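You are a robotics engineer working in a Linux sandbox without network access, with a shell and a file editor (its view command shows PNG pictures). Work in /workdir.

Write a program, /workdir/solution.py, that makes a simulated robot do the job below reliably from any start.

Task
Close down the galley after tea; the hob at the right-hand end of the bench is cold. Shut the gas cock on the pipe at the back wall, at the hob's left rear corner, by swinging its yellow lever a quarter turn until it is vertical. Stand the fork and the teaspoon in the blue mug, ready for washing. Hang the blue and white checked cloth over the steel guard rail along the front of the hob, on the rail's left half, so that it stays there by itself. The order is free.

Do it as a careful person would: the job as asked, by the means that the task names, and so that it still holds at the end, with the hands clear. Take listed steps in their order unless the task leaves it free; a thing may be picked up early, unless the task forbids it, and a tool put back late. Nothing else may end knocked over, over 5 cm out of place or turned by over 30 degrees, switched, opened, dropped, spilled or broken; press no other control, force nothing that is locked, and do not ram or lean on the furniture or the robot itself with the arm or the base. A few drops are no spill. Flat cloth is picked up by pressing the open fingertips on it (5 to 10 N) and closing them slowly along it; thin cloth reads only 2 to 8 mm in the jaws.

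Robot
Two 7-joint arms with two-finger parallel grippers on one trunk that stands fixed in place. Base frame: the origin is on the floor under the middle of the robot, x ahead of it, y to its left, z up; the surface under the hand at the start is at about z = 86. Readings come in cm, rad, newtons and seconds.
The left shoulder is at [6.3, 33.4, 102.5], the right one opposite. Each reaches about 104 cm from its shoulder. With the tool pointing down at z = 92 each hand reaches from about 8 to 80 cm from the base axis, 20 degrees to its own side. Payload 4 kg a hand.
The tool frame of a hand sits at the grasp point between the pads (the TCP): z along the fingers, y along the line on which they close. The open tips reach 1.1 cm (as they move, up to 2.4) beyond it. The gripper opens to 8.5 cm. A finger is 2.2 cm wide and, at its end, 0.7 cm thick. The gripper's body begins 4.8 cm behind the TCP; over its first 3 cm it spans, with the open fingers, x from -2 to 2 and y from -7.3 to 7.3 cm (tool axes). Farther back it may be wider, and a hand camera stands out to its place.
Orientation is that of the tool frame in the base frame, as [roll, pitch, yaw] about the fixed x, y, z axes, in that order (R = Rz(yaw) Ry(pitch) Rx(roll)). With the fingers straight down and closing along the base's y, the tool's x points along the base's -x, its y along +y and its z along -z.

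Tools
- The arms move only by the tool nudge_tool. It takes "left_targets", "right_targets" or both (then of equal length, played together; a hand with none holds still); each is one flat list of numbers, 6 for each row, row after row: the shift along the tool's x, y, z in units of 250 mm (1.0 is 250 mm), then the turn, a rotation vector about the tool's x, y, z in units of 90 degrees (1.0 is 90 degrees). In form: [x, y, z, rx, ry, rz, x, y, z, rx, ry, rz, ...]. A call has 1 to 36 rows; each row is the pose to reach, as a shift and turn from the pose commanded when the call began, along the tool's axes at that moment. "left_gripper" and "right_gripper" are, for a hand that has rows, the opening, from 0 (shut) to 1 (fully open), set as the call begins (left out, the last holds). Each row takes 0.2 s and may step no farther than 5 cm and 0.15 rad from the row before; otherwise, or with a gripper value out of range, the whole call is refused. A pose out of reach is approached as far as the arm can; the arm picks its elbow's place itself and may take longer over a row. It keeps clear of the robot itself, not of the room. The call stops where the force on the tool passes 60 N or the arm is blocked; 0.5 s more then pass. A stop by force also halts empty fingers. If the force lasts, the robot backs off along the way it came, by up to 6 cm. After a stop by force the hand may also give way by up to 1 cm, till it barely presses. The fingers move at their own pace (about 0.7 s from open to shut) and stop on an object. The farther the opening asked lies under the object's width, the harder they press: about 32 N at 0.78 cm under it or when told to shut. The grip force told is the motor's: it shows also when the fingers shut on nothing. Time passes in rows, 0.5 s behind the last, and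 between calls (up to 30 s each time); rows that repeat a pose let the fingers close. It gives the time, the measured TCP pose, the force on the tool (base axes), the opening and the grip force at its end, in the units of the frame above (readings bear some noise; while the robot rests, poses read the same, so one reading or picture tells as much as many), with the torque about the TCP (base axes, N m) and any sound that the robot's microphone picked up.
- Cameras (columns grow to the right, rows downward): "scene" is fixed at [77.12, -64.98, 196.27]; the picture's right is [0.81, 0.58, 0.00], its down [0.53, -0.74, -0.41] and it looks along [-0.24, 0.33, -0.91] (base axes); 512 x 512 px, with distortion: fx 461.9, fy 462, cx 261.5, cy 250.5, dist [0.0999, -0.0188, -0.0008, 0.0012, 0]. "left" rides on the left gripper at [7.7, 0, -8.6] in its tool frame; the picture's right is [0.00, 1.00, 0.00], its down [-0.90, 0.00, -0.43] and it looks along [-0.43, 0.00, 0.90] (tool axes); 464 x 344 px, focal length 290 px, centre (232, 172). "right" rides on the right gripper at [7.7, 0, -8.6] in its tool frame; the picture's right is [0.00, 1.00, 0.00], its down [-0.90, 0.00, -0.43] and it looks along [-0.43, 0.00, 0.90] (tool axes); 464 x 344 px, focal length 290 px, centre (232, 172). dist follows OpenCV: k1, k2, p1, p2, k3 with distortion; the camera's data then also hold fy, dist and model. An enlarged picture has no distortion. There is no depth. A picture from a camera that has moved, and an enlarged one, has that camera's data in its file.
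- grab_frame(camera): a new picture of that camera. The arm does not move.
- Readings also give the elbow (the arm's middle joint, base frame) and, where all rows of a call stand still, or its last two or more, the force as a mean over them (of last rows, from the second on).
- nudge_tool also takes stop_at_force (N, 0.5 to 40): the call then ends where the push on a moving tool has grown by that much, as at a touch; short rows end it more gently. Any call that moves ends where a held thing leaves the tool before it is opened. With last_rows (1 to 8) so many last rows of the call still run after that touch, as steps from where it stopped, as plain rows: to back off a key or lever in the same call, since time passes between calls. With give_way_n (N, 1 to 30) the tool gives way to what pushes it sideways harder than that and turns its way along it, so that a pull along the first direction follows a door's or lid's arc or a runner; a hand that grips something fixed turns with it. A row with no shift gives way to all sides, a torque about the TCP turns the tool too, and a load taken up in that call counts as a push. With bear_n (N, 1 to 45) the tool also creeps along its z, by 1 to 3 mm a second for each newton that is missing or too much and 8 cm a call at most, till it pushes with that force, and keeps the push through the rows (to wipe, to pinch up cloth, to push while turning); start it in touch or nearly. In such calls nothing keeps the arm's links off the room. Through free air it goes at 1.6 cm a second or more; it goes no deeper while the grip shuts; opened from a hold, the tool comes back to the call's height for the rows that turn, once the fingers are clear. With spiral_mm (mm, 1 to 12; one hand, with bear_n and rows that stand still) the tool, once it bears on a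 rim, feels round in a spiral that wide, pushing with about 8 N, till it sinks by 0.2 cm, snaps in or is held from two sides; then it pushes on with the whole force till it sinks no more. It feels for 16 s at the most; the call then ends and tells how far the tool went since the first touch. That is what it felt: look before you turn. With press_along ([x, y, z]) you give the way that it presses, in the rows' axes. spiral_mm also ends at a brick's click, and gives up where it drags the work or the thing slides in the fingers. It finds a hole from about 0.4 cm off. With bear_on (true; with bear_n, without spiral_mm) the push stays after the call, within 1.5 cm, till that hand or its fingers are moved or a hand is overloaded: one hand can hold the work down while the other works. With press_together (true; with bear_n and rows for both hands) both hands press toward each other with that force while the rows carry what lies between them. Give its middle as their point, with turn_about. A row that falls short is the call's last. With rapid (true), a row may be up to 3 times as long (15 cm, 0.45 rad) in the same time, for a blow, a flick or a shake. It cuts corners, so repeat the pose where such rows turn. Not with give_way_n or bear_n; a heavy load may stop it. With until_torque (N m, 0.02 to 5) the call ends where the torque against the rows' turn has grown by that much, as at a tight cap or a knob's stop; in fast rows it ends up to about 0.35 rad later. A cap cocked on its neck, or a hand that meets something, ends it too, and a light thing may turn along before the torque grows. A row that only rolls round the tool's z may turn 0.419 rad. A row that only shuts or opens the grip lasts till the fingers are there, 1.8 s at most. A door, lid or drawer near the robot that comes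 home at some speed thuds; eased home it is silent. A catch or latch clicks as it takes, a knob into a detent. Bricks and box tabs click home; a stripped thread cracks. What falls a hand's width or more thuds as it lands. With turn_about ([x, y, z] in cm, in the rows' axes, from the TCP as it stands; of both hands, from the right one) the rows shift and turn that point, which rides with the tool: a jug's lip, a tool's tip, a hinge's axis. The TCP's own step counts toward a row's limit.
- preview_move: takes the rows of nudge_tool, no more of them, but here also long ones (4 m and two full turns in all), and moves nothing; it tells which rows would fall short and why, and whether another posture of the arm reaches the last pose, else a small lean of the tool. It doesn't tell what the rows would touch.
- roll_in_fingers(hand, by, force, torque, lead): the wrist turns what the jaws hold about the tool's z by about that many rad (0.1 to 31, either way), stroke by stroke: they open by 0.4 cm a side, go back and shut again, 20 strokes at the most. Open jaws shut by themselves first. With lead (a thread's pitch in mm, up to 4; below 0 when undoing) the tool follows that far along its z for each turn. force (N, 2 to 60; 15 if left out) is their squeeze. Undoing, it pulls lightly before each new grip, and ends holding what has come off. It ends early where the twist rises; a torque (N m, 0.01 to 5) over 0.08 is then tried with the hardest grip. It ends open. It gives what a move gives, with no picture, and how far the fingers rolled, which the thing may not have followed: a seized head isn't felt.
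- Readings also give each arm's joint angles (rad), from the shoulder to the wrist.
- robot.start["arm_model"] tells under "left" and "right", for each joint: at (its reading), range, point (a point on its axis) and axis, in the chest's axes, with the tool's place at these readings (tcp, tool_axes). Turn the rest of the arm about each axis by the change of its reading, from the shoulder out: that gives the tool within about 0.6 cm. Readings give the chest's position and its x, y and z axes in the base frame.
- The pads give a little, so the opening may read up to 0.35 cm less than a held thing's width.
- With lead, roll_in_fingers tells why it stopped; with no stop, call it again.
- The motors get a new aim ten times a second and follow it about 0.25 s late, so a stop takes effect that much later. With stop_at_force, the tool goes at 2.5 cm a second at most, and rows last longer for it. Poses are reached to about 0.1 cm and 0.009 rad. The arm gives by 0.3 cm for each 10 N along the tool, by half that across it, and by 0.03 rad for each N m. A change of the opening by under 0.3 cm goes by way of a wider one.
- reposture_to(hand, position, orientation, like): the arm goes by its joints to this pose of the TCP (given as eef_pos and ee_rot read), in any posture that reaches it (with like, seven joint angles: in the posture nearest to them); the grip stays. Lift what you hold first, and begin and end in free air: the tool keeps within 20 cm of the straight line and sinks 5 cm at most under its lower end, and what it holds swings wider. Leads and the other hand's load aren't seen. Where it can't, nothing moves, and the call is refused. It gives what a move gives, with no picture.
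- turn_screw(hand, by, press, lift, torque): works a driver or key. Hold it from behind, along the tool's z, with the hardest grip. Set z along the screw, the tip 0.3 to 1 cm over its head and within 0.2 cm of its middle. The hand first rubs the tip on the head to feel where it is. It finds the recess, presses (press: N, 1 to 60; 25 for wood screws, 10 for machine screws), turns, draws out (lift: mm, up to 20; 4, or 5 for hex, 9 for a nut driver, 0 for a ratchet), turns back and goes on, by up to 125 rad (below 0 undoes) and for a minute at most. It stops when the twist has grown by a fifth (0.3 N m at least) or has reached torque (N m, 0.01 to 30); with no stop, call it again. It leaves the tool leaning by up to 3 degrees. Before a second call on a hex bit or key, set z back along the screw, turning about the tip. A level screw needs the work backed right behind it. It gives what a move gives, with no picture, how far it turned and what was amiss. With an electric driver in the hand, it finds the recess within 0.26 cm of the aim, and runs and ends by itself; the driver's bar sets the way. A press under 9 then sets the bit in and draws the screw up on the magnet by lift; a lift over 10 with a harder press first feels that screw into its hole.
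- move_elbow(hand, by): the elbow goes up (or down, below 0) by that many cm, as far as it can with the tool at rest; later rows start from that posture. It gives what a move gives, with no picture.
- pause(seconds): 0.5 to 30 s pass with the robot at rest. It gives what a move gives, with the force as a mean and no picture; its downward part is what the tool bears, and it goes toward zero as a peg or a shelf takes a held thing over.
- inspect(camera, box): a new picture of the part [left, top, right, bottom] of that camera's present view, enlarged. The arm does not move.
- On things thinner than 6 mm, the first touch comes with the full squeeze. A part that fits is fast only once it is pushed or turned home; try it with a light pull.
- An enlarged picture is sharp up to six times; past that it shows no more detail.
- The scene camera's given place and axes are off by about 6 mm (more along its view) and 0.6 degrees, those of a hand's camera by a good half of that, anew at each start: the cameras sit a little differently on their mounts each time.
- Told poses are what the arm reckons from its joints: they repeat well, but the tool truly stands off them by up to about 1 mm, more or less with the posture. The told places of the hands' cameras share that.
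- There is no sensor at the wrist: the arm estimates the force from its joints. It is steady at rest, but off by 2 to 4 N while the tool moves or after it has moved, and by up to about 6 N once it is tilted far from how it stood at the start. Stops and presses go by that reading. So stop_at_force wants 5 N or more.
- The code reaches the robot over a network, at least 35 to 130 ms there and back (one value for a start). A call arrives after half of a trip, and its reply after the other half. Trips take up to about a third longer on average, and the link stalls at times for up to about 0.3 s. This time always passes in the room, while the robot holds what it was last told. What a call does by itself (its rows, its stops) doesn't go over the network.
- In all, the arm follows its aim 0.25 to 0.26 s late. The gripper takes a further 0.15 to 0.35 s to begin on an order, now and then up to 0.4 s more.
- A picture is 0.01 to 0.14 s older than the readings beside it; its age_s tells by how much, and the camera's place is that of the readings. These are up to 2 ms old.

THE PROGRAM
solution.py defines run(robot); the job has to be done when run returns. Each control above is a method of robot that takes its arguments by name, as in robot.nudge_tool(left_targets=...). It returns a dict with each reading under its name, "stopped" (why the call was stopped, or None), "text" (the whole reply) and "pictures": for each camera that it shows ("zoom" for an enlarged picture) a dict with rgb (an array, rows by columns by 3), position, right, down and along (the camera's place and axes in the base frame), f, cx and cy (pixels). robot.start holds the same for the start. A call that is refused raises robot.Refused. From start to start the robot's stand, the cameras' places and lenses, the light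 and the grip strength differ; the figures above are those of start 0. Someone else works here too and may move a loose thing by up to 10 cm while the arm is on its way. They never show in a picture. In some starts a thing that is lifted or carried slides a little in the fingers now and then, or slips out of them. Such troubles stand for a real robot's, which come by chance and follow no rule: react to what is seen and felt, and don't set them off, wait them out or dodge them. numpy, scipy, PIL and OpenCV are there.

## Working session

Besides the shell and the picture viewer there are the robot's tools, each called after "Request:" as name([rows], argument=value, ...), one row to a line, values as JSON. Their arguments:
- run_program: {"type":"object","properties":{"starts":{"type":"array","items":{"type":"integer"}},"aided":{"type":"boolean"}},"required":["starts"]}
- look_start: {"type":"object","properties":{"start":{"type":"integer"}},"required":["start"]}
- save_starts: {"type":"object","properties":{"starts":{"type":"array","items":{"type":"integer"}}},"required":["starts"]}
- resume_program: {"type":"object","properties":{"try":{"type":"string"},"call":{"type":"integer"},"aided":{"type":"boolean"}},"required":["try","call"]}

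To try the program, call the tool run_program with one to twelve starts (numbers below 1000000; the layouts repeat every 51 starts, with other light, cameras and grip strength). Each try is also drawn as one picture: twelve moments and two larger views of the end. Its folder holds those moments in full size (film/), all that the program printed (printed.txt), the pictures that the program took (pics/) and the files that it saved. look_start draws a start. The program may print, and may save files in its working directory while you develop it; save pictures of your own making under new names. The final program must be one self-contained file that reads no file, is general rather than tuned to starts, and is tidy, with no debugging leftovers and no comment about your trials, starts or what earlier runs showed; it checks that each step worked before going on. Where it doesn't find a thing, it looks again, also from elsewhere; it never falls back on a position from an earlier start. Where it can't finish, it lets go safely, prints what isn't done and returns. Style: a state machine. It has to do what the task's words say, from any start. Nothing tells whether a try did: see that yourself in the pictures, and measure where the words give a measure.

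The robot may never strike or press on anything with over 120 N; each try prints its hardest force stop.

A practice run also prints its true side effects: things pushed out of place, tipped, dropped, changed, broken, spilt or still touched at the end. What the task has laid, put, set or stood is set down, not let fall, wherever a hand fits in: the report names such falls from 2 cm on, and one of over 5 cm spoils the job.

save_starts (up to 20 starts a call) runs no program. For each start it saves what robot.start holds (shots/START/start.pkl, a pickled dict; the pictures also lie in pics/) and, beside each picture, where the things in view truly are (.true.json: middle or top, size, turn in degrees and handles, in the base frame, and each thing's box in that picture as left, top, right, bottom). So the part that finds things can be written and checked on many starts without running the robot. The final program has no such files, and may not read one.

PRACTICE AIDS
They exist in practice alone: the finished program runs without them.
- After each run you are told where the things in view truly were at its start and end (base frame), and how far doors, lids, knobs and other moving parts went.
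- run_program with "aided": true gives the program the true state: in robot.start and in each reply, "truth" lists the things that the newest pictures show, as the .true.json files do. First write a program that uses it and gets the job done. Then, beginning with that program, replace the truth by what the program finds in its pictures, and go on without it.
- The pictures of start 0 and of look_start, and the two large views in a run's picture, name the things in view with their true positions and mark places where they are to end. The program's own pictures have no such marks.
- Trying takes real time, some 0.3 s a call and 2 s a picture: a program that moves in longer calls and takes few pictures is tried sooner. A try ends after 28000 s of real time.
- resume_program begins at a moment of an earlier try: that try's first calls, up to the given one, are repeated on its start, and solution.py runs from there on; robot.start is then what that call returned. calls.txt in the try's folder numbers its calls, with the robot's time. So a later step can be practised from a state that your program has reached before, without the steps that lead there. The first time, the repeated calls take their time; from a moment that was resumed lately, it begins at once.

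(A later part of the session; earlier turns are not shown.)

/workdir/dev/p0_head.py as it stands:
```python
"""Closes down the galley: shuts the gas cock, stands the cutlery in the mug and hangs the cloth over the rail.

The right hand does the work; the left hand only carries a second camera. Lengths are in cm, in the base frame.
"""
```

```bash
cd /workdir; wc -l dev/p*.py; cat dev/build.sh
```

```text
    4 dev/p0_head.py
  615 dev/p1_vision.py
  162 dev/p2_arm.py
  569 dev/p3_fetch_backup.py
  574 dev/p3_job.py
 1924 total
#!/bin/bash
# build.sh [extra files...] : clean program without args
cd /workdir/dev; cat p0_head.py p1_vision.py p2_arm.py p3_job.py "$@" > ../solution.py; python3 -m py_compile ../solution.py && wc -l ../solution.py; rm -rf ../__pycache__
```

```bash
cd /workdir; cat dev/p0_head.py dev/p1_vision.py
```

```text
"""Closes down the galley: shuts the gas cock, stands the cutlery in the mug and hangs the cloth over the rail.

The right hand does the work; the left hand only carries a second camera. Lengths are in cm, in the base frame.
"""
import itertools
import math
from contextlib import suppress
from dataclasses import dataclass

import cv2
import numpy as np
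from scipy import ndimage, optimize, spatial
from scipy.sparse import csgraph
from scipy.spatial.transform import Rotation

BENCH = 86.0
UP = np.array([0.0, 0.0, 1.0])
CAMERA_PLACE = np.array([7.7, 0.0, -8.6])
CAMERA_AXES = np.array([[0.0, 1.0, 0.0], [-0.902, 0.0, -0.431], [-0.431, 0.0, 0.902]])


def unit(v):
    v = np.asarray(v, float)
    return v / np.linalg.norm(v)


def level(degrees):
    """The horizontal unit vector with that heading."""
    return np.array([math.cos(math.radians(degrees)), math.sin(math.radians(degrees)), 0.0])


def heading(v):
    return math.degrees(math.atan2(v[1], v[0]))


def at_height(point, height):
    """The point over or under the given one at that height above the bench."""
    return np.array([point[0], point[1], BENCH + height])


def disc(size):
    size = int(round(size)) | 1
    return cv2.getStructuringElement(cv2.MORPH_ELLIPSE, (size, size))


def blur(image, sigma):
    return cv2.GaussianBlur(image, (0, 0), sigma)


class View:
    """One picture of a hand camera, with the camera's geometry."""

    def __init__(self, picture, opening):
        self.rgb = np.asarray(picture["rgb"], np.float32)
        self.log = np.log(blur(self.rgb, 0.6) + 8.0)
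        self.shade = self.log.mean(2)
        self.origin = np.asarray(picture["position"], float)
        self.axes = np.array([picture["right"], picture["down"], picture["along"]], float)
        self.focal = float(picture["f"])
        self.centre = np.array([picture["cx"], picture["cy"]], float)
        self.clear = self._beside_fingers(opening)

    def _pixels(self, local):
        return self.centre + self.focal * local[..., :2] / np.maximum(local[..., 2:], 0.1)

    def _beside_fingers(self, opening):
        """Mask of the pixels that the hand's own fingers do not hide."""
        mask = np.ones(self.rgb.shape[:2], np.uint8)
        gap, tip = opening / 2, 2.8 - 1.3 * (opening / 8.5) ** 2
        finger = ((1.3, gap - 0.3, gap + 1.3, tip), (1.5, gap - 0.2, gap + 2.2, tip - 4.5))
        linkage = ((1.6, gap - 0.1, gap + 3.6, tip - 4.2), (2.2, gap - 0.1, 7.5, -6.0))
        for side in (-1, 1):
            for part in (finger, linkage):
                corners = np.array([[sx * x, side * y, z] for x, y0, y1, z in part for sx in (-1, 1) for y in (y0, y1)])
                pixels = self._pixels((corners - CAMERA_PLACE) @ CAMERA_AXES.T)
                cv2.fillConvexPoly(mask, cv2.convexHull(pixels.round().astype(np.int32)), 0)
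        return mask.astype(np.float32)

    def project(self, points):
        return self._pixels((np.asarray(points, float) - self.origin) @ self.axes.T)

    def ray(self, pixel):
        return unit(np.append((np.asarray(pixel, float) - self.centre) / self.focal, 1.0) @ self.axes)

    def sample(self, image, points):
        """The image's values where the points appear, and which of the points are in sight."""
        shape = np.shape(points)[:-1]
        pixels = (self.project(points) - 0.5).astype(np.float32).reshape(-1, shape[-1], 2)
        values = cv2.remap(image, pixels, None, cv2.INTER_LINEAR, borderMode=cv2.BORDER_REPLICATE)
        seen = cv2.remap(self.clear, pixels, None, cv2.INTER_LINEAR) > 0.99
        return values.reshape(shape + image.shape[2:]), seen.reshape(shape)

    def on_level(self, pixel, z):
        ray = self.ray(pixel)
        return self.origin + ray * (z - self.origin[2]) / min(ray[2], -0.2)


class Plan:
    """A regular grid on a level plane, onto which pictures are rectified. Rows run along x, columns along y."""

    def __init__(self, low, high, z, step):
        self.low, self.z, self.step = np.asarray(low[:2], float), z, step
        x, y = np.meshgrid(np.arange(low[0], high[0], step), np.arange(low[1], high[1], step), indexing="ij")
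        self.points = np.dstack([x, y, np.full_like(x, z)])

    @classmethod
    def under(cls, view, z, step, reach=36.0):
        """The part of the plane that the view shows well."""
        height, width = view.rgb.shape[:2]
        corners = np.array([view.on_level((u, v), z) for u in (0, width) for v in (0, height)])
        middle = view.on_level(view.centre, z)
        return cls(np.maximum(corners.min(0), middle - reach), np.minimum(corners.max(0), middle + reach), z, step)

    def place(self, row, column):
        return np.array([self.low[0] + row * self.step, self.low[1] + column * self.step, self.z])

    def sample(self, image, points):
        cells = ((points[..., :2] - self.low) / self.step).astype(np.float32)
        return cv2.remap(image.astype(np.float32), cells[..., 1], cells[..., 0], cv2.INTER_LINEAR)


def peaks(score, spacing, floor, count):
    """Cells of the highest local maxima of a map."""
    rows, columns = np.nonzero((score >= ndimage.maximum_filter(score, spacing)) & (score > floor))
    order = np.argsort(-score[rows, columns])[:count]
    return list(zip(rows[order], columns[order]))


def run_around(flags, index, gap):
    """First and last index of the run of set flags at the index, bridging short gaps."""
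    bridged = ndimage.binary_closing(flags, np.ones(gap + 1)) | flags
    labels, _ = ndimage.label(bridged)
    if not labels[index]:
        return None
    members = np.nonzero(labels == labels[index])[0]
    return members[0], members[-1]


# ---------------------------------------------------------------- cutlery

@dataclass
class Piece:
    """A piece of cutlery that lies on the bench: its handle's end, the heading toward its head, its length."""

    end: np.ndarray
    degrees: float
    length: float

    @property
    def along(self):
        return level(self.degrees)

    @property
    def middle(self):
        return self.at(self.length / 2)

    def lengthened(self, length):
        """The piece with its handle drawn out to that length, where the end was not seen."""
        return Piece(self.at(min(self.length - length, 0.0)), self.degrees, max(self.length, length))

    def at(self, s, t=0.0):
        """The points that lie s along the piece from the handle's end and t to its side."""
        return self.end + np.multiply.outer(s, self.along) + np.multiply.outer(t, level(self.degrees + 90))

    def patch(self, first, last, offsets, count=12):
        return self.at(*np.meshgrid(np.linspace(first, last, count), offsets))

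    def parts(self):
        """The end, three stretches of handle, the head, its two shoulders and the tip: the patch of each and those beside it."""
        core, wide, length = np.array([-0.2, 0, 0.2]), np.linspace(-1, 1, 5), self.length
        cuts, head, neck = np.linspace(0.3, length - 5, 4), (length - 3.6, length - 1.6), (length - 10, length - 8)
        return [(self.patch(0, 0.8, core), [self.patch(-1.1, -0.3, core), self.patch(-2.5, -0.3, core)]),
                *((self.patch(*stretch, core), [self.patch(*stretch, core + side) for side in (-1.5, 1.5)]) for stretch in zip(cuts, cuts[1:])),
                (self.patch(*head, wide), [self.patch(length - 4, length, core + side) for side in (-2.4, 2.4)]),
                *((self.patch(*head, core + side), [self.patch(*neck, core + 1.2 * side)]) for side in (-0.9, 0.9)),
                (self.patch(length - 0.9, length, wide / 2), [self.patch(length + 0.3, length + 1.2, wide / 2)])]


class Marks:
    """How strongly each spot of the bench stands out, from 0 to 1, in a shade that ignores blue checks; 0.5 if unknown."""

    WEIGHTS = np.array([2, 2, 2, 2, 2, 1, 1, 2]) / 14

    def __init__(self, view, rail, shadow=1.0):
        self.plan = Plan.under(view, BENCH + 0.8, 0.15)
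        unchecked = view.log[..., 2] + np.interp(blueness(view), (0, 0.11, 0.5, 0.85), (0, 0.1, 0.27, 0.3)).astype(np.float32)
        shade, seen = view.sample(unchecked, self.plan.points)
        shade = shade[tuple(ndimage.distance_transform_edt(~seen, return_distances=False, return_indices=True))]
        ground = cv2.medianBlur(np.clip((shade - 2) * 64 + 0.5, 0, 255).astype(np.uint8), 41).astype(np.float32) / 64 + 2
        edges = cv2.morphologyEx(shade, cv2.MORPH_GRADIENT, disc(3))
        ink = np.maximum(0.8 * edges, np.minimum(np.abs(shade - blur(ground, 2)), cv2.dilate(edges, disc(7))))
        ink = np.clip((cv2.morphologyEx(ink, cv2.MORPH_CLOSE, disc(3)) - 0.08) / 0.35, 0, 1)
        share = (rail.left[2] - self.plan.z) / (view.origin[2] - self.plan.z)
        hob = rail.encloses(self.plan.points, 0.6) | (rail.distances(self.plan.points + share * (view.origin - self.plan.points)) < 0.9)
        pale = ground > np.percentile(ground[seen], 90) - shadow
        depth, _ = rail.depth_and_left(self.plan.points)
        self.ink = blur(np.where(seen & pale & ~hob & (depth > -14) & (depth < 62), ink, 0.5).astype(np.float32), 1.0)

    def contrasts(self, piece):
        def mean(patch):
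            return self.plan.sample(self.ink, patch).mean()

        return np.array([mean(inside) - np.mean([mean(patch) for patch in beside]) for inside, beside in piece.parts()])

    def guesses(self, length, count=4):
        """The poses in which a piece of this length best matches the marks."""
        ink, step, half = cv2.resize(self.ink, None, fx=0.5, fy=0.5, interpolation=cv2.INTER_AREA), 2 * self.plan.step, 45
        headings, scores = np.arange(0, 360, 5), []
        for degrees in headings:
            kernel = np.zeros((2 * half + 1, 2 * half + 1), np.float32)
            for weight, (inside, beside) in zip(self.WEIGHTS, Piece(-length / 2 * level(degrees), degrees, length).parts()):
                for share, patch in [(1, inside)] + [(-1 / len(beside), patch) for patch in beside]:
                    cells = np.round(patch[..., :2].reshape(-1, 2) / step + half).astype(int)
                    np.add.at(kernel, tuple(cells.T), weight * share / len(cells))
            scores.append(cv2.filter2D(ink, -1, kernel, borderType=cv2.BORDER_REPLICATE))
        middles = self.plan.points[:2 * ink.shape[0]:2, :2 * ink.shape[1]:2]
        best, turn = np.max(scores, 0), headings[np.argmax(scores, 0)]
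        return [Piece(middles[cell] - length / 2 * level(turn[cell]), turn[cell], length) for cell in peaks(best, 11, 0.25, count)]

    def fit(self, piece):
        """The piece moved a little, to where it matches the marks best."""
        def varied(change):
            return Piece(piece.at(change[0], change[1]), piece.degrees + math.degrees((change[2] - change[1]) / piece.length),
                         piece.length + change[3] - change[0])

        def misfit(change):
            return 0.01 * (change[3] - change[0]) ** 2 - self.WEIGHTS @ self.contrasts(varied(change))

        options = {"initial_simplex": np.vstack([np.zeros(4), 0.4 * np.eye(4)]), "xatol": 0.03, "fatol": 0.003}
        return varied(optimize.minimize(misfit, np.zeros(4), method="Nelder-Mead", options=options).x)


def find_cutlery(view, rail):
    """The pieces of cutlery that lie on the bench. A fork that lies on its edge shows only one shoulder."""
    marks, found = Marks(view, rail), []
    pieces = [marks.fit(guess) for length in (19, 14) for guess in marks.guesses(length)]
    for piece in sorted(pieces, key=lambda piece: -marks.WEIGHTS @ marks.contrasts(piece)):
        contrasts, (depth, _) = marks.contrasts(piece), rail.depth_and_left(piece.middle)
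        score, shoulders = marks.WEIGHTS @ contrasts, contrasts[5:7]
        flat = score > 0.66 and shoulders.min() > 0.22
        on_edge = score > 0.48 and shoulders.max() > 0.22 and piece.length > 17 and depth > -3
        is_new = all(np.linalg.norm(piece.middle - other.middle) > 4.5 for other in found)
        if is_new and (flat or on_edge) and contrasts[:5].min() > 0.22 and contrasts[-1] > 0.1 and depth < 50:
            found.append(piece)
    return found


def retrace_handle(view, rail, piece):
    """The piece, set right sideways by a close view of its handle; None if the handle is no longer about there."""
    marks = Marks(view, rail, shadow=2.5)
    options = [Piece(piece.at(0.0, offset), piece.degrees, piece.length) for offset in np.linspace(-1.2, 1.2, 25)]
    scores = [np.sort(marks.contrasts(option)[1:4])[1:].mean() for option in options]
    return options[np.argmax(scores)] if max(scores) > 0.33 else None


# ---------------------------------------------------------------- cloth

def blueness(view):
    """Blue against red, from the picture's own white."""
    blue = view.log[..., 2] - view.log[..., 0]
    light = view.log.min(2)
    return blue - np.median(blue[light >= np.percentile(light, 65)])


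def check_dots(view, points, step):
    """The largest group of the cloth's dark blue squares, as points of the given grid."""
    colours, seen = view.sample(np.dstack([blueness(view), view.log[..., 0]]), points)
    colours = blur(colours, 0.35 / step)
    shifts = [np.round(level(degrees)[:2] * 1.1 / step).astype(int) for degrees in range(0, 360, 45)]
    around = np.array([np.roll(colours, shift, (0, 1)) for shift in shifts])
    (blue, red), (blue_around, red_around) = np.moveaxis(colours, -1, 0), np.moveaxis(around, -1, 0)
    rise = blue - ((blue_around[:4] + blue_around[4:]) / 2).max(0)
    rise *= (blue > 0.1) & (blue > blue_around.max(0)) & (red < np.median(red_around, 0)) & ndimage.binary_erosion(seen, iterations=3)
    dots = np.array([points[cell] for cell in peaks(rise, int(1.6 / step), 0.06, 200)]).reshape(-1, 3)
    if not len(dots):
        return dots
    _, groups = csgraph.connected_components(spatial.distance_matrix(dots, dots) < 4.7)
    return dots[groups == np.argmax(np.bincount(groups))]


def find_checks(view, height):
    """The cloth's dark squares, taken to lie at that height above the bench."""
    plan = Plan.under(view, BENCH + height, 0.2)
    return check_dots(view, plan.points, plan.step)


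def checks_stay(dots, view):
    """Tells whether these dark squares still lie where they did."""
    now = find_checks(view, dots[0][2] - BENCH)
    return len(now) > 0 and np.median(spatial.distance_matrix(dots, now).min(1)) < 0.6


# ---------------------------------------------------------------- guard rail

@dataclass
class Rail:
    """The front guard rail. Places in the galley are given from its left end: a depth, a way to the left, a height."""

    left: np.ndarray
    right: np.ndarray

    @property
    def leftward(self):
        return unit(self.left - self.right)

    @property
    def inward(self):
        return np.cross(self.leftward, UP)

    def at(self, share):
        return self.left + share * (self.right - self.left)

    def place(self, depth, left, height):
        return at_height(self.left + depth * self.inward + left * self.leftward, height)

    def depth_and_left(self, points):
        return (points - self.left) @ self.inward, (points - self.left) @ self.leftward
< truncated lines 318-325 >
        return (-self.inward, -depth) if -depth > left else (self.leftward, left)

    def distances(self, points):
        """From each point to the front rail or to the side rail that runs back from its left end."""
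        depth, left = self.depth_and_left(points)
        aside = np.minimum(np.hypot(depth, np.maximum(left, 0)), np.hypot(left, np.minimum(depth, 0)))
        return np.hypot(aside, points[..., 2] - self.left[2])


def bar_strength(views, points, step):
    """Evidence, common to all views that see the place, for a thin bar running along the grid's rows."""
    maps, sights = [], []
    for view in views:
        shade, seen = view.sample(view.shade, points)
        edges = np.minimum(np.abs(np.gradient(cv2.blur(shade, (int(1.5 / step), 1)), axis=0)) / step, 1.5)
        maps.append(np.where(seen, cv2.blur(edges, (1, int(1.3 / step) | 1)), np.inf))
        sights.append(seen)
    enough = np.sum(sights, 0) >= 2
    common = np.where(enough, np.min(maps, 0), 0).astype(np.float32)
    wide, reach = cv2.blur(common, (1, int(1.5 / step) | 1)), int(2.2 / step)
    return common - (np.roll(wide, reach, 0) + np.roll(wide, -reach, 0)) / 2, enough


def find_rail(views):
    """The long level bar that runs across in front of the robot, well above the bench."""
    step = 0.25
    feet = np.array([view.on_level(view.centre, BENCH) for view in views])
    low, high = feet.min(0) - (14, 28, 0), feet.max(0) + (14, 28, 0)
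    best = (0, None, None)
    for z in np.arange(BENCH + 5.5, BENCH + 14, 0.75):
        plan = Plan(low, high, z, step)
        strength, _ = bar_strength(views, plan.points, step)
        rows, columns = strength.shape
        for slope in np.arange(-0.2, 0.201, 0.0125):
            shear = np.array([[1, 0, 0], [slope, 1, -slope * columns / 2]])
            sums = cv2.warpAffine(strength, shear, (columns, rows), flags=cv2.INTER_LINEAR | cv2.WARP_INVERSE_MAP).sum(1)
            if sums.max() > best[0]:
                best = (sums.max(), plan.place(np.argmax(sums), columns / 2), unit([slope, 1, 0]))
    _, point, along = best
    if point is None:
        return None
    s, t = np.arange(-60, 60, step), np.arange(-4, 4.01, step)

    def profile(shift):
        direction = unit(along + [shift[2] / 40, 0, 0])
        middle = point + [shift[0] + shift[1] * lean, 0, shift[1]]
        strip = middle + t[:, None, None] * np.cross(direction, UP) + s[None, :, None] * direction
        strength, enough = bar_strength(views, strip, step)
        return strength[len(t) // 2 - 1:len(t) // 2 + 2].mean(0), enough[len(t) // 2], strip[len(t) // 2]

    sight = np.mean([view.origin for view in views], 0) - point
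    lean = sight[0] / sight[2]
    fit = optimize.minimize(lambda shift: -profile(shift)[0].sum(), np.zeros(3), method="Nelder-Mead",
                            options={"initial_simplex": np.vstack([np.zeros(3), np.diag([0.2, 0.6, 0.3])]), "xatol": 0.03, "fatol": 0.1})
    strength, enough, line = profile(fit.x)
    smooth = ndimage.uniform_filter1d(strength, int(20 / step))
    present = ndimage.binary_opening(strength > 0.25 * smooth.max(), np.ones(int(1.5 / step)))
    run = run_around(present, np.argmax(smooth), int(9 / step))
    if smooth.max() < 0.2 or run is None or (run[1] - run[0]) * step < 30:
        return None
    if not enough[max(run[0] - 8, 0):run[1] + 9].all():
        return None
    return Rail(line[run[1]], line[run[0]])


# ---------------------------------------------------------------- mug

@dataclass
class Mug:
    rim: np.ndarray
    radius: float

    @property
    def foot(self):
        return at_height(self.rim, 0)

    def distances(self, points, lean):
        """From each point to the mug, or to the handles that jut out of it in the given direction."""
        def to_column(top, radius):
            offsets = points - top
            return np.hypot(np.maximum(np.linalg.norm(offsets[..., :2], axis=-1) - radius, 0), np.maximum(offsets[..., 2], 0))

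        return np.minimum(to_column(self.rim, self.radius), to_column(self.rim + 6.5 * lean + 7 * UP, 2.5))


CIRCLE = np.array([level(degrees) for degrees in range(0, 360, 6)])


def mug_colours(view, blue, mug):
    """How well the view shows a blue wall under this rim and a pale inside; None if it does not show them."""
    facing = heading(view.origin - mug.rim)
    wall = np.array([[mug.foot + 0.88 * mug.radius * level(facing + turn) + share * (mug.rim - mug.foot)
                      for turn in range(-50, 51, 10)] for share in np.linspace(0.15, 0.8, 6)])
    outside, seen = view.sample(blue, wall)
    inside, seen_inside = view.sample(blue, mug.rim + 0.6 * mug.radius * CIRCLE)
    if seen.mean() < 0.5 or seen_inside.mean() < 0.5:
        return None
    return float((outside[seen] > 0.17).mean() * (inside[seen_inside] < 0.17).mean())


def find_mug(views, known=None):
    """The upright blue mug, by its dark rim. Its size takes two views; one does where the size is known."""
    step = 0.25
    ridges = [np.minimum(blur(cv2.morphologyEx(view.shade, cv2.MORPH_BLACKHAT, disc(13)), 1.0), 0.6) for view in views]
    blues = [blueness(view) for view in views]
    heights = [known.rim[2]] if known else np.arange(BENCH + 6, BENCH + 12.1, 0.6)
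    radii = [known.radius] if known else np.arange(3.2, 5.3, 0.4)
    needed = 1 if known else 2
    feet = np.array([view.on_level(view.centre, BENCH + 8) for view in views])
    distance = np.hypot(*np.mgrid[-28:29, -28:29]) * step
    guesses = []
    for z in heights:
        plan = Plan(feet.min(0) - 26, feet.max(0) + 26, z, step)
        samples = [view.sample(ridge, plan.points) for view, ridge in zip(views, ridges)]
        count = np.sum([seen for _, seen in samples], 0)
        mean = (np.sum([value * seen for value, seen in samples], 0) / np.maximum(count, needed)).astype(np.float32)
        for radius in radii:
            ring, sides = np.abs(distance - radius) < 0.25, np.abs(np.abs(distance - radius) - 0.9) < 0.25
            score = cv2.filter2D(mean, -1, (ring / ring.sum() - sides / sides.sum()).astype(np.float32))
            guesses += [(score[cell], Mug(plan.place(*cell), radius)) for cell in peaks(score, 17, 0.03, 40)]

    def rim_strength(mug):
        samples = [view.sample(ridge, mug.rim + mug.radius * CIRCLE) for view, ridge in zip(views, ridges)]
        return [value[seen].mean() for value, seen in samples if seen.mean() > 0.6]

    def merit(mug):
        colours = [c for c in (mug_colours(view, blue, mug) for view, blue in zip(views, blues)) if c is not None]
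        return np.mean(colours) if len(colours) >= needed else 0.0

    rated = [(strength * merit(mug), mug) for strength, mug in sorted(guesses, key=lambda guess: -guess[0])[:400]]
    if not rated:
        return None
    first = max(rated, key=lambda guess: guess[0])[1]

    def varied(change):
        change = np.pad(change, (0, 4 - len(change)))
        return Mug(first.rim + change[:3], first.radius + change[3])

    free = 2 if known else 4
    fit = optimize.minimize(lambda change: -sum(rim_strength(varied(change))), np.zeros(free), method="Nelder-Mead",
                            options={"initial_simplex": np.vstack([np.zeros(free), 0.25 * np.eye(free)]), "xatol": 0.02})
    mug = varied(fit.x)
    strengths = rim_strength(mug)
    return mug if len(strengths) >= needed and np.mean(strengths) > 0.08 and merit(mug) > 0.6 else None


# ---------------------------------------------------------------- gas cock

@dataclass
class Lever:
    hub: np.ndarray
    tip: np.ndarray
    width: float

    @property
    def length(self):
        return float(np.linalg.norm(self.tip - self.hub))

    @property
    def along(self):
        return unit(self.tip - self.hub)

    @property
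    def middle(self):
        return (self.hub + self.tip) / 2


def yellow_bars(view):
    """Plain yellow bars in the picture: the pixels of both ends, the width, and the brass seen round each end."""
    yellow = (view.log @ np.array([-1, 2, -1], np.float32)) * view.clear
    yellow[view.log[..., 0] < view.log[..., 1] - 0.25] = 0
    labels, count = ndimage.label(yellow > 0.45)
    rows, columns = np.indices(yellow.shape)
    bars = []
    for label in 1 + np.nonzero(np.bincount(labels.ravel(), minlength=2)[1:] > 80)[0]:
        blob = (labels == label) & (yellow > 0.5 * np.percentile(yellow[labels == label], 75))
        pixels = np.column_stack([columns[blob], rows[blob]]).astype(np.float32)
        inlying = np.ones(len(pixels), bool)
        for _ in range(4):
            ux, uy, x, y = cv2.fitLine(pixels[inlying], cv2.DIST_L1, 0, 0.01, 0.01).ravel()
            s, t = (pixels - (x, y)) @ (ux, uy), (pixels - (x, y)) @ (-uy, ux)
            sections = np.bincount((s - s.min()).astype(int))
            width = float(np.median(sections))
            inlying = np.abs(t) < 0.6 * width
        filled = np.nonzero(np.bincount((s[inlying] - s.min()).astype(int)) > 0.5 * width)[0]
        if not len(filled) or not 3.2 < (filled[-1] - filled[0]) / max(width, 1) < 8 or inlying.mean() < 0.7:
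            continue
        ends = np.array([(x, y) + (s.min() + k) * np.array([ux, uy]) for k in (filled[0] - 0.5, filled[-1] + 1)])
        if not ndimage.binary_erosion(view.clear, iterations=3)[blob].all():
            continue
        beside = np.abs((columns - x) * -uy + (rows - y) * ux) > 0.8 * width
        brass = [float(np.clip(yellow - 0.15, 0, 0.4)[beside & (np.hypot(columns - u, rows - v) < 2 * width)].sum()) for u, v in ends]
        bars.append((ends + 0.5, width, np.array(brass) / width ** 2))
    return bars


def crossing(views, pixels):
    """The point nearest to the pixels' rays, and how far they pass from it."""
    across = [np.eye(3) - np.outer(ray, ray) for ray in (view.ray(pixel) for view, pixel in zip(views, pixels))]
    point = np.linalg.solve(sum(across), sum(a @ view.origin for a, view in zip(across, views)))
    return point, max(np.linalg.norm(a @ (point - view.origin)) for a, view in zip(across, views))


def find_lever(first, second):
    """The cock's yellow lever, from two views."""
    best, least = None, 1.0
    for ends, width, brass in yellow_bars(first):
        for others, _, other_brass in yellow_bars(second):
            if (ends[1] - ends[0]) @ (others[1] - others[0]) < 0:
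                others, other_brass = others[::-1], other_brass[::-1]
            middle, miss = crossing((first, second), (ends.mean(0), others.mean(0)))
            points = [crossing((first, second), pair)[0] for pair in zip(ends, others)]
            hub = int(np.argmax(brass + other_brass))
            depth = (middle - first.origin) @ first.axes[2]
            lever = Lever(points[hub], points[1 - hub], width * depth / first.focal)
            if miss < least and depth > 5 and 5 < lever.length < 14 and middle[2] > BENCH + 5:
                best, least = lever, miss
    return best


# ---------------------------------------------------------------- changes between two pictures

def fine_change(before, after):
    """What is new and thin in the second of two pictures from one place; soft shadows, exposure and a slight shake drop out."""
    old, new = blur(before.log, 0.6), blur(after.log, 0.6)
    soft = cv2.medianBlur(np.clip((new - old) * 60 + 128.5, 0, 255).astype(np.uint8), 17).astype(np.float32)
    new = new - (soft - 128) / 60
    change = np.maximum(new - cv2.dilate(old, disc(5)), cv2.erode(old, disc(5)) - new).max(2)
    return np.clip(change, 0, 0.3)


def held_handle(before, after, pinch, tool, stub, length):
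    """How a held handle lies in the tool's x-z plane: its pivot in degrees and the stub that juts out behind."""
    change = fine_change(before, after)
    reach = np.concatenate([np.arange(0.4 - stub, -1.5, 0.15), np.arange(2.0, 0.65 * length - stub, 0.15)])
    offsets, pivots = np.arange(-1.8, 1.81, 0.1), np.arange(-40, 41)

    def evidence(degrees, reach):
        along = -math.cos(math.radians(degrees)) * tool[:, 0] + math.sin(math.radians(degrees)) * tool[:, 2]
        values, _ = after.sample(change, pinch + offsets[:, None, None] * tool[:, 2] + reach[None, :, None] * along)
        return values[7:-7] - (values[:-14] + values[14:]) / 2

    scores = np.array([evidence(degrees, reach).mean(1) for degrees in pivots])
    turn, offset = np.unravel_index(np.argmax(scores), scores.shape)
    if scores.max() < 0.06:
        return None
    behind = np.arange(1.2, stub + 3, 0.1)
    rows = evidence(pivots[turn], -behind)[max(offset - 3, 0):offset + 4].max(0)
    last = np.argmax(np.cumsum(rows - 0.4 * scores.max()))
    return float(pivots[turn]), float(behind[last])


def new_handle(before, after, mug):
    """How plainly the second picture shows a new handle that leans on the mug's rim from inside."""
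    change = fine_change(before, after)
    best = 0.0
    for outward in CIRCLE:
        for run in (0.9, 1.2, 1.5):
            along = unit(run * mug.radius * outward + mug.rim - mug.foot)
            aside = unit(np.cross(along, mug.rim - after.origin))
            line = mug.rim + 0.9 * mug.radius * outward + np.arange(-2.5, 3.0, 0.15)[:, None] * along
            values, _ = after.sample(change, line + np.arange(-1.6, 1.61, 0.1)[:, None, None] * aside)
            best = max(best, float((values[9:-9] - (values[:-18] + values[18:]) / 2).mean(1).max()))
    return best


def hanging_length(view, pinch):
    """How far a pinched cloth hangs down."""
    aside = unit(np.cross(UP, pinch - view.origin))
    points = pinch - np.arange(0, 38, 0.2)[:, None, None] * UP + np.arange(-14, 14, 0.2)[None, :, None] * aside
    depths = np.sort(pinch[2] - check_dots(view, points, 0.2)[:, 2])
    return float(min(depths[-1], depths[-3] + 2.0)) if len(depths) >= 5 else None


def cloth_over_rail(views, rail):
    """Where the cloth hangs over the rail, as a share of the rail's length; None if it does not.

    The two views stand a little apart along the rail, so that the checks agree only at their true height.
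    """
    dots = np.vstack([find_checks(view, rail.left[2] - 2 - BENCH) for view in views])
    if len(dots) < 8:
        return None
    span = rail.right - rail.left
    share, depths = float(np.median((dots - rail.left) @ span / (span @ span))), (dots - rail.left) @ rail.inward
    patch = rail.at(share) + np.arange(-1.5, 1.6, 0.2)[:, None, None] * rail.inward + np.arange(-6, 6.1, 0.2)[None, :, None] * unit(span)
    blues = [blueness(view) for view in views]

    def agreement(z):
        patterns = [view.sample(blue, patch + (z - rail.left[2]) * UP)[0] for view, blue in zip(views, blues)]
        return np.corrcoef([(pattern - cv2.blur(pattern, (15, 1))).ravel() for pattern in patterns])[0, 1]

    height = max(np.arange(BENCH, rail.left[2] + 4, 0.5), key=agreement)
    on_top = height > rail.left[2] - 1.5 and agreement(height) > 0.6
    return share if on_top and depths.min() < -0.8 and depths.max() > 0.8 else None
```

```bash
cd /workdir; sed -n 312,324p dev/p1_vision.py; cat dev/p2_arm.py
```

```text
    def depth_and_left(self, points):
        return (points - self.left) @ self.inward, (points - self.left) @ self.leftward

    def encloses(self, points, margin=0.0):
        depth, left = self.depth_and_left(points)
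        return (depth > margin) & (left < -margin)

    def way_out(self, point):
        """The level direction that leads away from the hob at this point, and the point's gap to the rail along it."""
        depth, left = self.depth_and_left(point)
        return (-self.inward, -depth) if -depth > left else (self.leftward, left)

    def distances(self, points):


# ---------------------------------------------------------------- arms

class Hindered(Exception):
    """The arm did not get where it was sent."""


class Slipped(Exception):
    """What the hand held has left it."""


def aim(azimuth, lift=0.0, roll=0.0):
    """Tool axes with the fingers raised by lift from straight down toward the azimuth, the camera on the upper side."""
    ahead, angle = level(azimuth), math.radians(lift)
    x, z = ahead * math.cos(angle) + UP * math.sin(angle), ahead * math.sin(angle) - UP * math.cos(angle)
    return np.column_stack([x, np.cross(z, x), z]) @ Rotation.from_euler("x", roll, degrees=True).as_matrix()


def camera_pose(place, target):
    """The tool pose that puts a hand's camera at the place, looking at the target."""
    along = unit(target - place)
    right = unit(np.cross(along, UP))
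    axes = Rotation.from_matrix(np.column_stack([right, np.cross(along, right), along]) @ CAMERA_AXES).as_matrix()
    return place - axes @ CAMERA_PLACE, axes


def turn_between(first, second):
    return Rotation.from_matrix(first.T @ second).as_rotvec()


def gripper_outline(opening):
    """Points along the outer links of both fingers, the gripper's body and the camera, in tool axes."""
    gap = opening / 2
    knees = np.array([(gap, 2.3), (gap + 2.6, -2.75), (5.66 + 0.22 * gap, -7.1), (4.0, -11.0)])
    profile = np.vstack([np.linspace(first, second, 10) for first, second in zip(knees, knees[1:])])
    body = [(y, z) for y in (0.0, 1.5, 3.0) for z in np.arange(-5.2, -11, -0.8)]
    camera = [(x, y, -8.0) for x in (4.0, 6.5, 9.0) for y in (-3.0, 0.0, 3.0)]
    return np.array(camera + [(side * x, other * y, z) for x, points in ((1.0, profile), (1.7, body))
                              for y, z in points for side in (-1, 1) for other in (-1, 1)])


class Kinematics:
    """The arm's model, used to ask for postures with the elbow up and the wrist far from its limits."""

    def __init__(self, start, side):
        model, chest, origin = start["arm_model"][side], np.array(start["chest axes"]).T, np.array(start["chest position"])
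        self.zero, self.limits = np.array(model["at"]), np.array(model["range"])
        self.points = np.array(model["point"]) @ chest.T + origin
        self.axes = np.array([unit(chest @ axis) for axis in model["axis"]])
        self.tcp, self.tool = chest @ model["tcp"] + origin, chest @ np.array(model["tool_axes"]).T

    def forward(self, angles):
        turn, shift, points, axes = np.eye(3), np.zeros(3), [], []
        for point, axis, angle in zip(self.points, self.axes, angles - self.zero):
            points.append(turn @ point + shift)
            axes.append(turn @ axis)
            joint = Rotation.from_rotvec(axis * angle).as_matrix()
            turn, shift = turn @ joint, shift + turn @ (point - joint @ point)
        return turn @ self.tcp + shift, turn @ self.tool, np.array(points), np.array(axes)

    def posture(self, position, rotation, wrist):
        azimuth = math.radians(heading(position - self.points[1])) * self.axes[0][2]
        seed = np.array([azimuth, 0.3, 0.0, 1.3, *wrist])
        angles = seed
        for round_ in range(80):
            tcp, tool, points, axes = self.forward(angles)
            error = np.concatenate([(position - tcp) / 50, Rotation.from_matrix(rotation @ tool.T).as_rotvec()])
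            jacobian = np.vstack([np.cross(axes, tcp - points).T / 50, axes.T])
            inverse = jacobian.T @ np.linalg.inv(jacobian @ jacobian.T + 1e-3 * np.eye(6))
            step = inverse @ error
            if round_ < 65:
                step += (np.eye(7) - inverse @ jacobian) @ ((seed - angles) * [0, 0, 0.3, 0, 0.1, 0, 0])
            angles = np.clip(angles + step * min(1, 0.3 / (np.abs(step).max() + 1e-9)), *(self.limits + [0.03, -0.03]).T)
        return angles


class Arm:
    """Moves one hand by poses in the base frame, and watches over what it holds."""

    def __init__(self, robot, side, wrist):
        self.robot, self.side, self.wrist = robot, side, wrist
        self.kinematics = Kinematics(robot.start, side)
        self.holding = False
        self._read(robot.start)
        self.position, self.rotation = self.measured

    def reaches(self, position, rotation):
        """Tells whether the arm reaches the pose with a little to spare."""
        position = position + unit(position - self.kinematics.points[1])
        tcp, tool, *_ = self.kinematics.forward(self.kinematics.posture(position, rotation, self.wrist))
        return np.linalg.norm(tcp - position) < 0.2 and np.linalg.norm(turn_between(tool, rotation)) < 0.01

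    def _read(self, reply):
        self.measured = np.array(reply[self.side + "_eef_pos"]), Rotation.from_euler("xyz", reply[self.side + "_ee_rot"]).as_matrix()
        self.opening = reply[self.side + "_opening"]

    def _finish(self, reply, pose, may_touch=False, creeps=False):
        """Takes in a move's reply; tells whether the move ended at a touch."""
        self._read(reply)
        stop = reply["stopped"] or ""
        short = np.linalg.norm(self.measured[0] - pose[0]) > 1.2 or np.linalg.norm(turn_between(self.measured[1], pose[1])) > 0.1
        self.position, self.rotation = self.measured if stop or short or creeps else pose
        if self.holding and (self.opening < 0.1 or "left the tool" in stop):
            self.holding = False
            raise Slipped("the thing slipped out of the fingers")
        if may_touch and "as much as was asked" in stop:
            return True
        if stop or (short and not creeps):
            raise Hindered(stop or "the pose is out of reach")
        return False

    def _send(self, rows, grip=None, **options):
        numbers = [np.concatenate([self.rotation.T @ (position - self.position) / 25, turn_between(self.rotation, rotation) / (math.pi / 2)])
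                   for position, rotation in rows]
        options[self.side + "_targets"] = np.ravel(numbers).tolist()
        if grip is not None:
            options[self.side + "_gripper"] = float(grip)
        return self._finish(self.robot.nudge_tool(**options), rows[-1], "stop_at_force" in options, "bear_n" in options)

    def follow(self, poses, step=4.0, turn=0.12, grip=None, touch=None, **options):
        """Goes through the poses in rows of at most step cm and turn rad; tells whether a push of touch N ended it."""
        rows, last = [], (self.position, self.rotation)
        for position, rotation in poses:
            shift, spin = position - last[0], turn_between(last[1], rotation)
            count = max(1, math.ceil(np.linalg.norm(shift) / step), math.ceil(np.linalg.norm(spin) / turn))
            rows += [(last[0] + shift * k / count, last[1] @ Rotation.from_rotvec(spin * k / count).as_matrix()) for k in range(1, count + 1)]
            last = (position, rotation)
        batch = min(36, int(2.8 / turn))
        if touch:
            options["stop_at_force"] = touch
        return any(self._send(rows[first:first + batch], grip, **options) for first in range(0, len(rows), batch))

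    def move(self, position, rotation=None, **options):
        return self.follow([(position, self.rotation if rotation is None else rotation)], **options)

    def shift(self, offset, **options):
        return self.move(self.position + offset, **options)

    def grip(self, opening, **options):
        self._send([(self.position, self.rotation)] * 4, opening, **options)

    def release(self, opening):
        self.holding = False
        self.grip(opening)

    def travel(self, position, rotation):
        """Goes to a pose through free air; a large turn is made by the joints, so that the elbow stays up."""
        if np.linalg.norm(turn_between(self.rotation, rotation)) > 0.65:
            try:
                reply = self.robot.reposture_to(hand=self.side, position=position.tolist(),
                                                orientation=Rotation.from_matrix(rotation).as_euler("xyz").tolist(),
                                                like=self.kinematics.posture(position, rotation, self.wrist).tolist())
            except self.robot.Refused:
                pass
            else:
                self._finish(reply, (position, rotation))
                return
        self.move(position, rotation)

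    def look(self):
        return View(self.robot.grab_frame(camera=self.side)["pictures"][self.side], self.opening)
```

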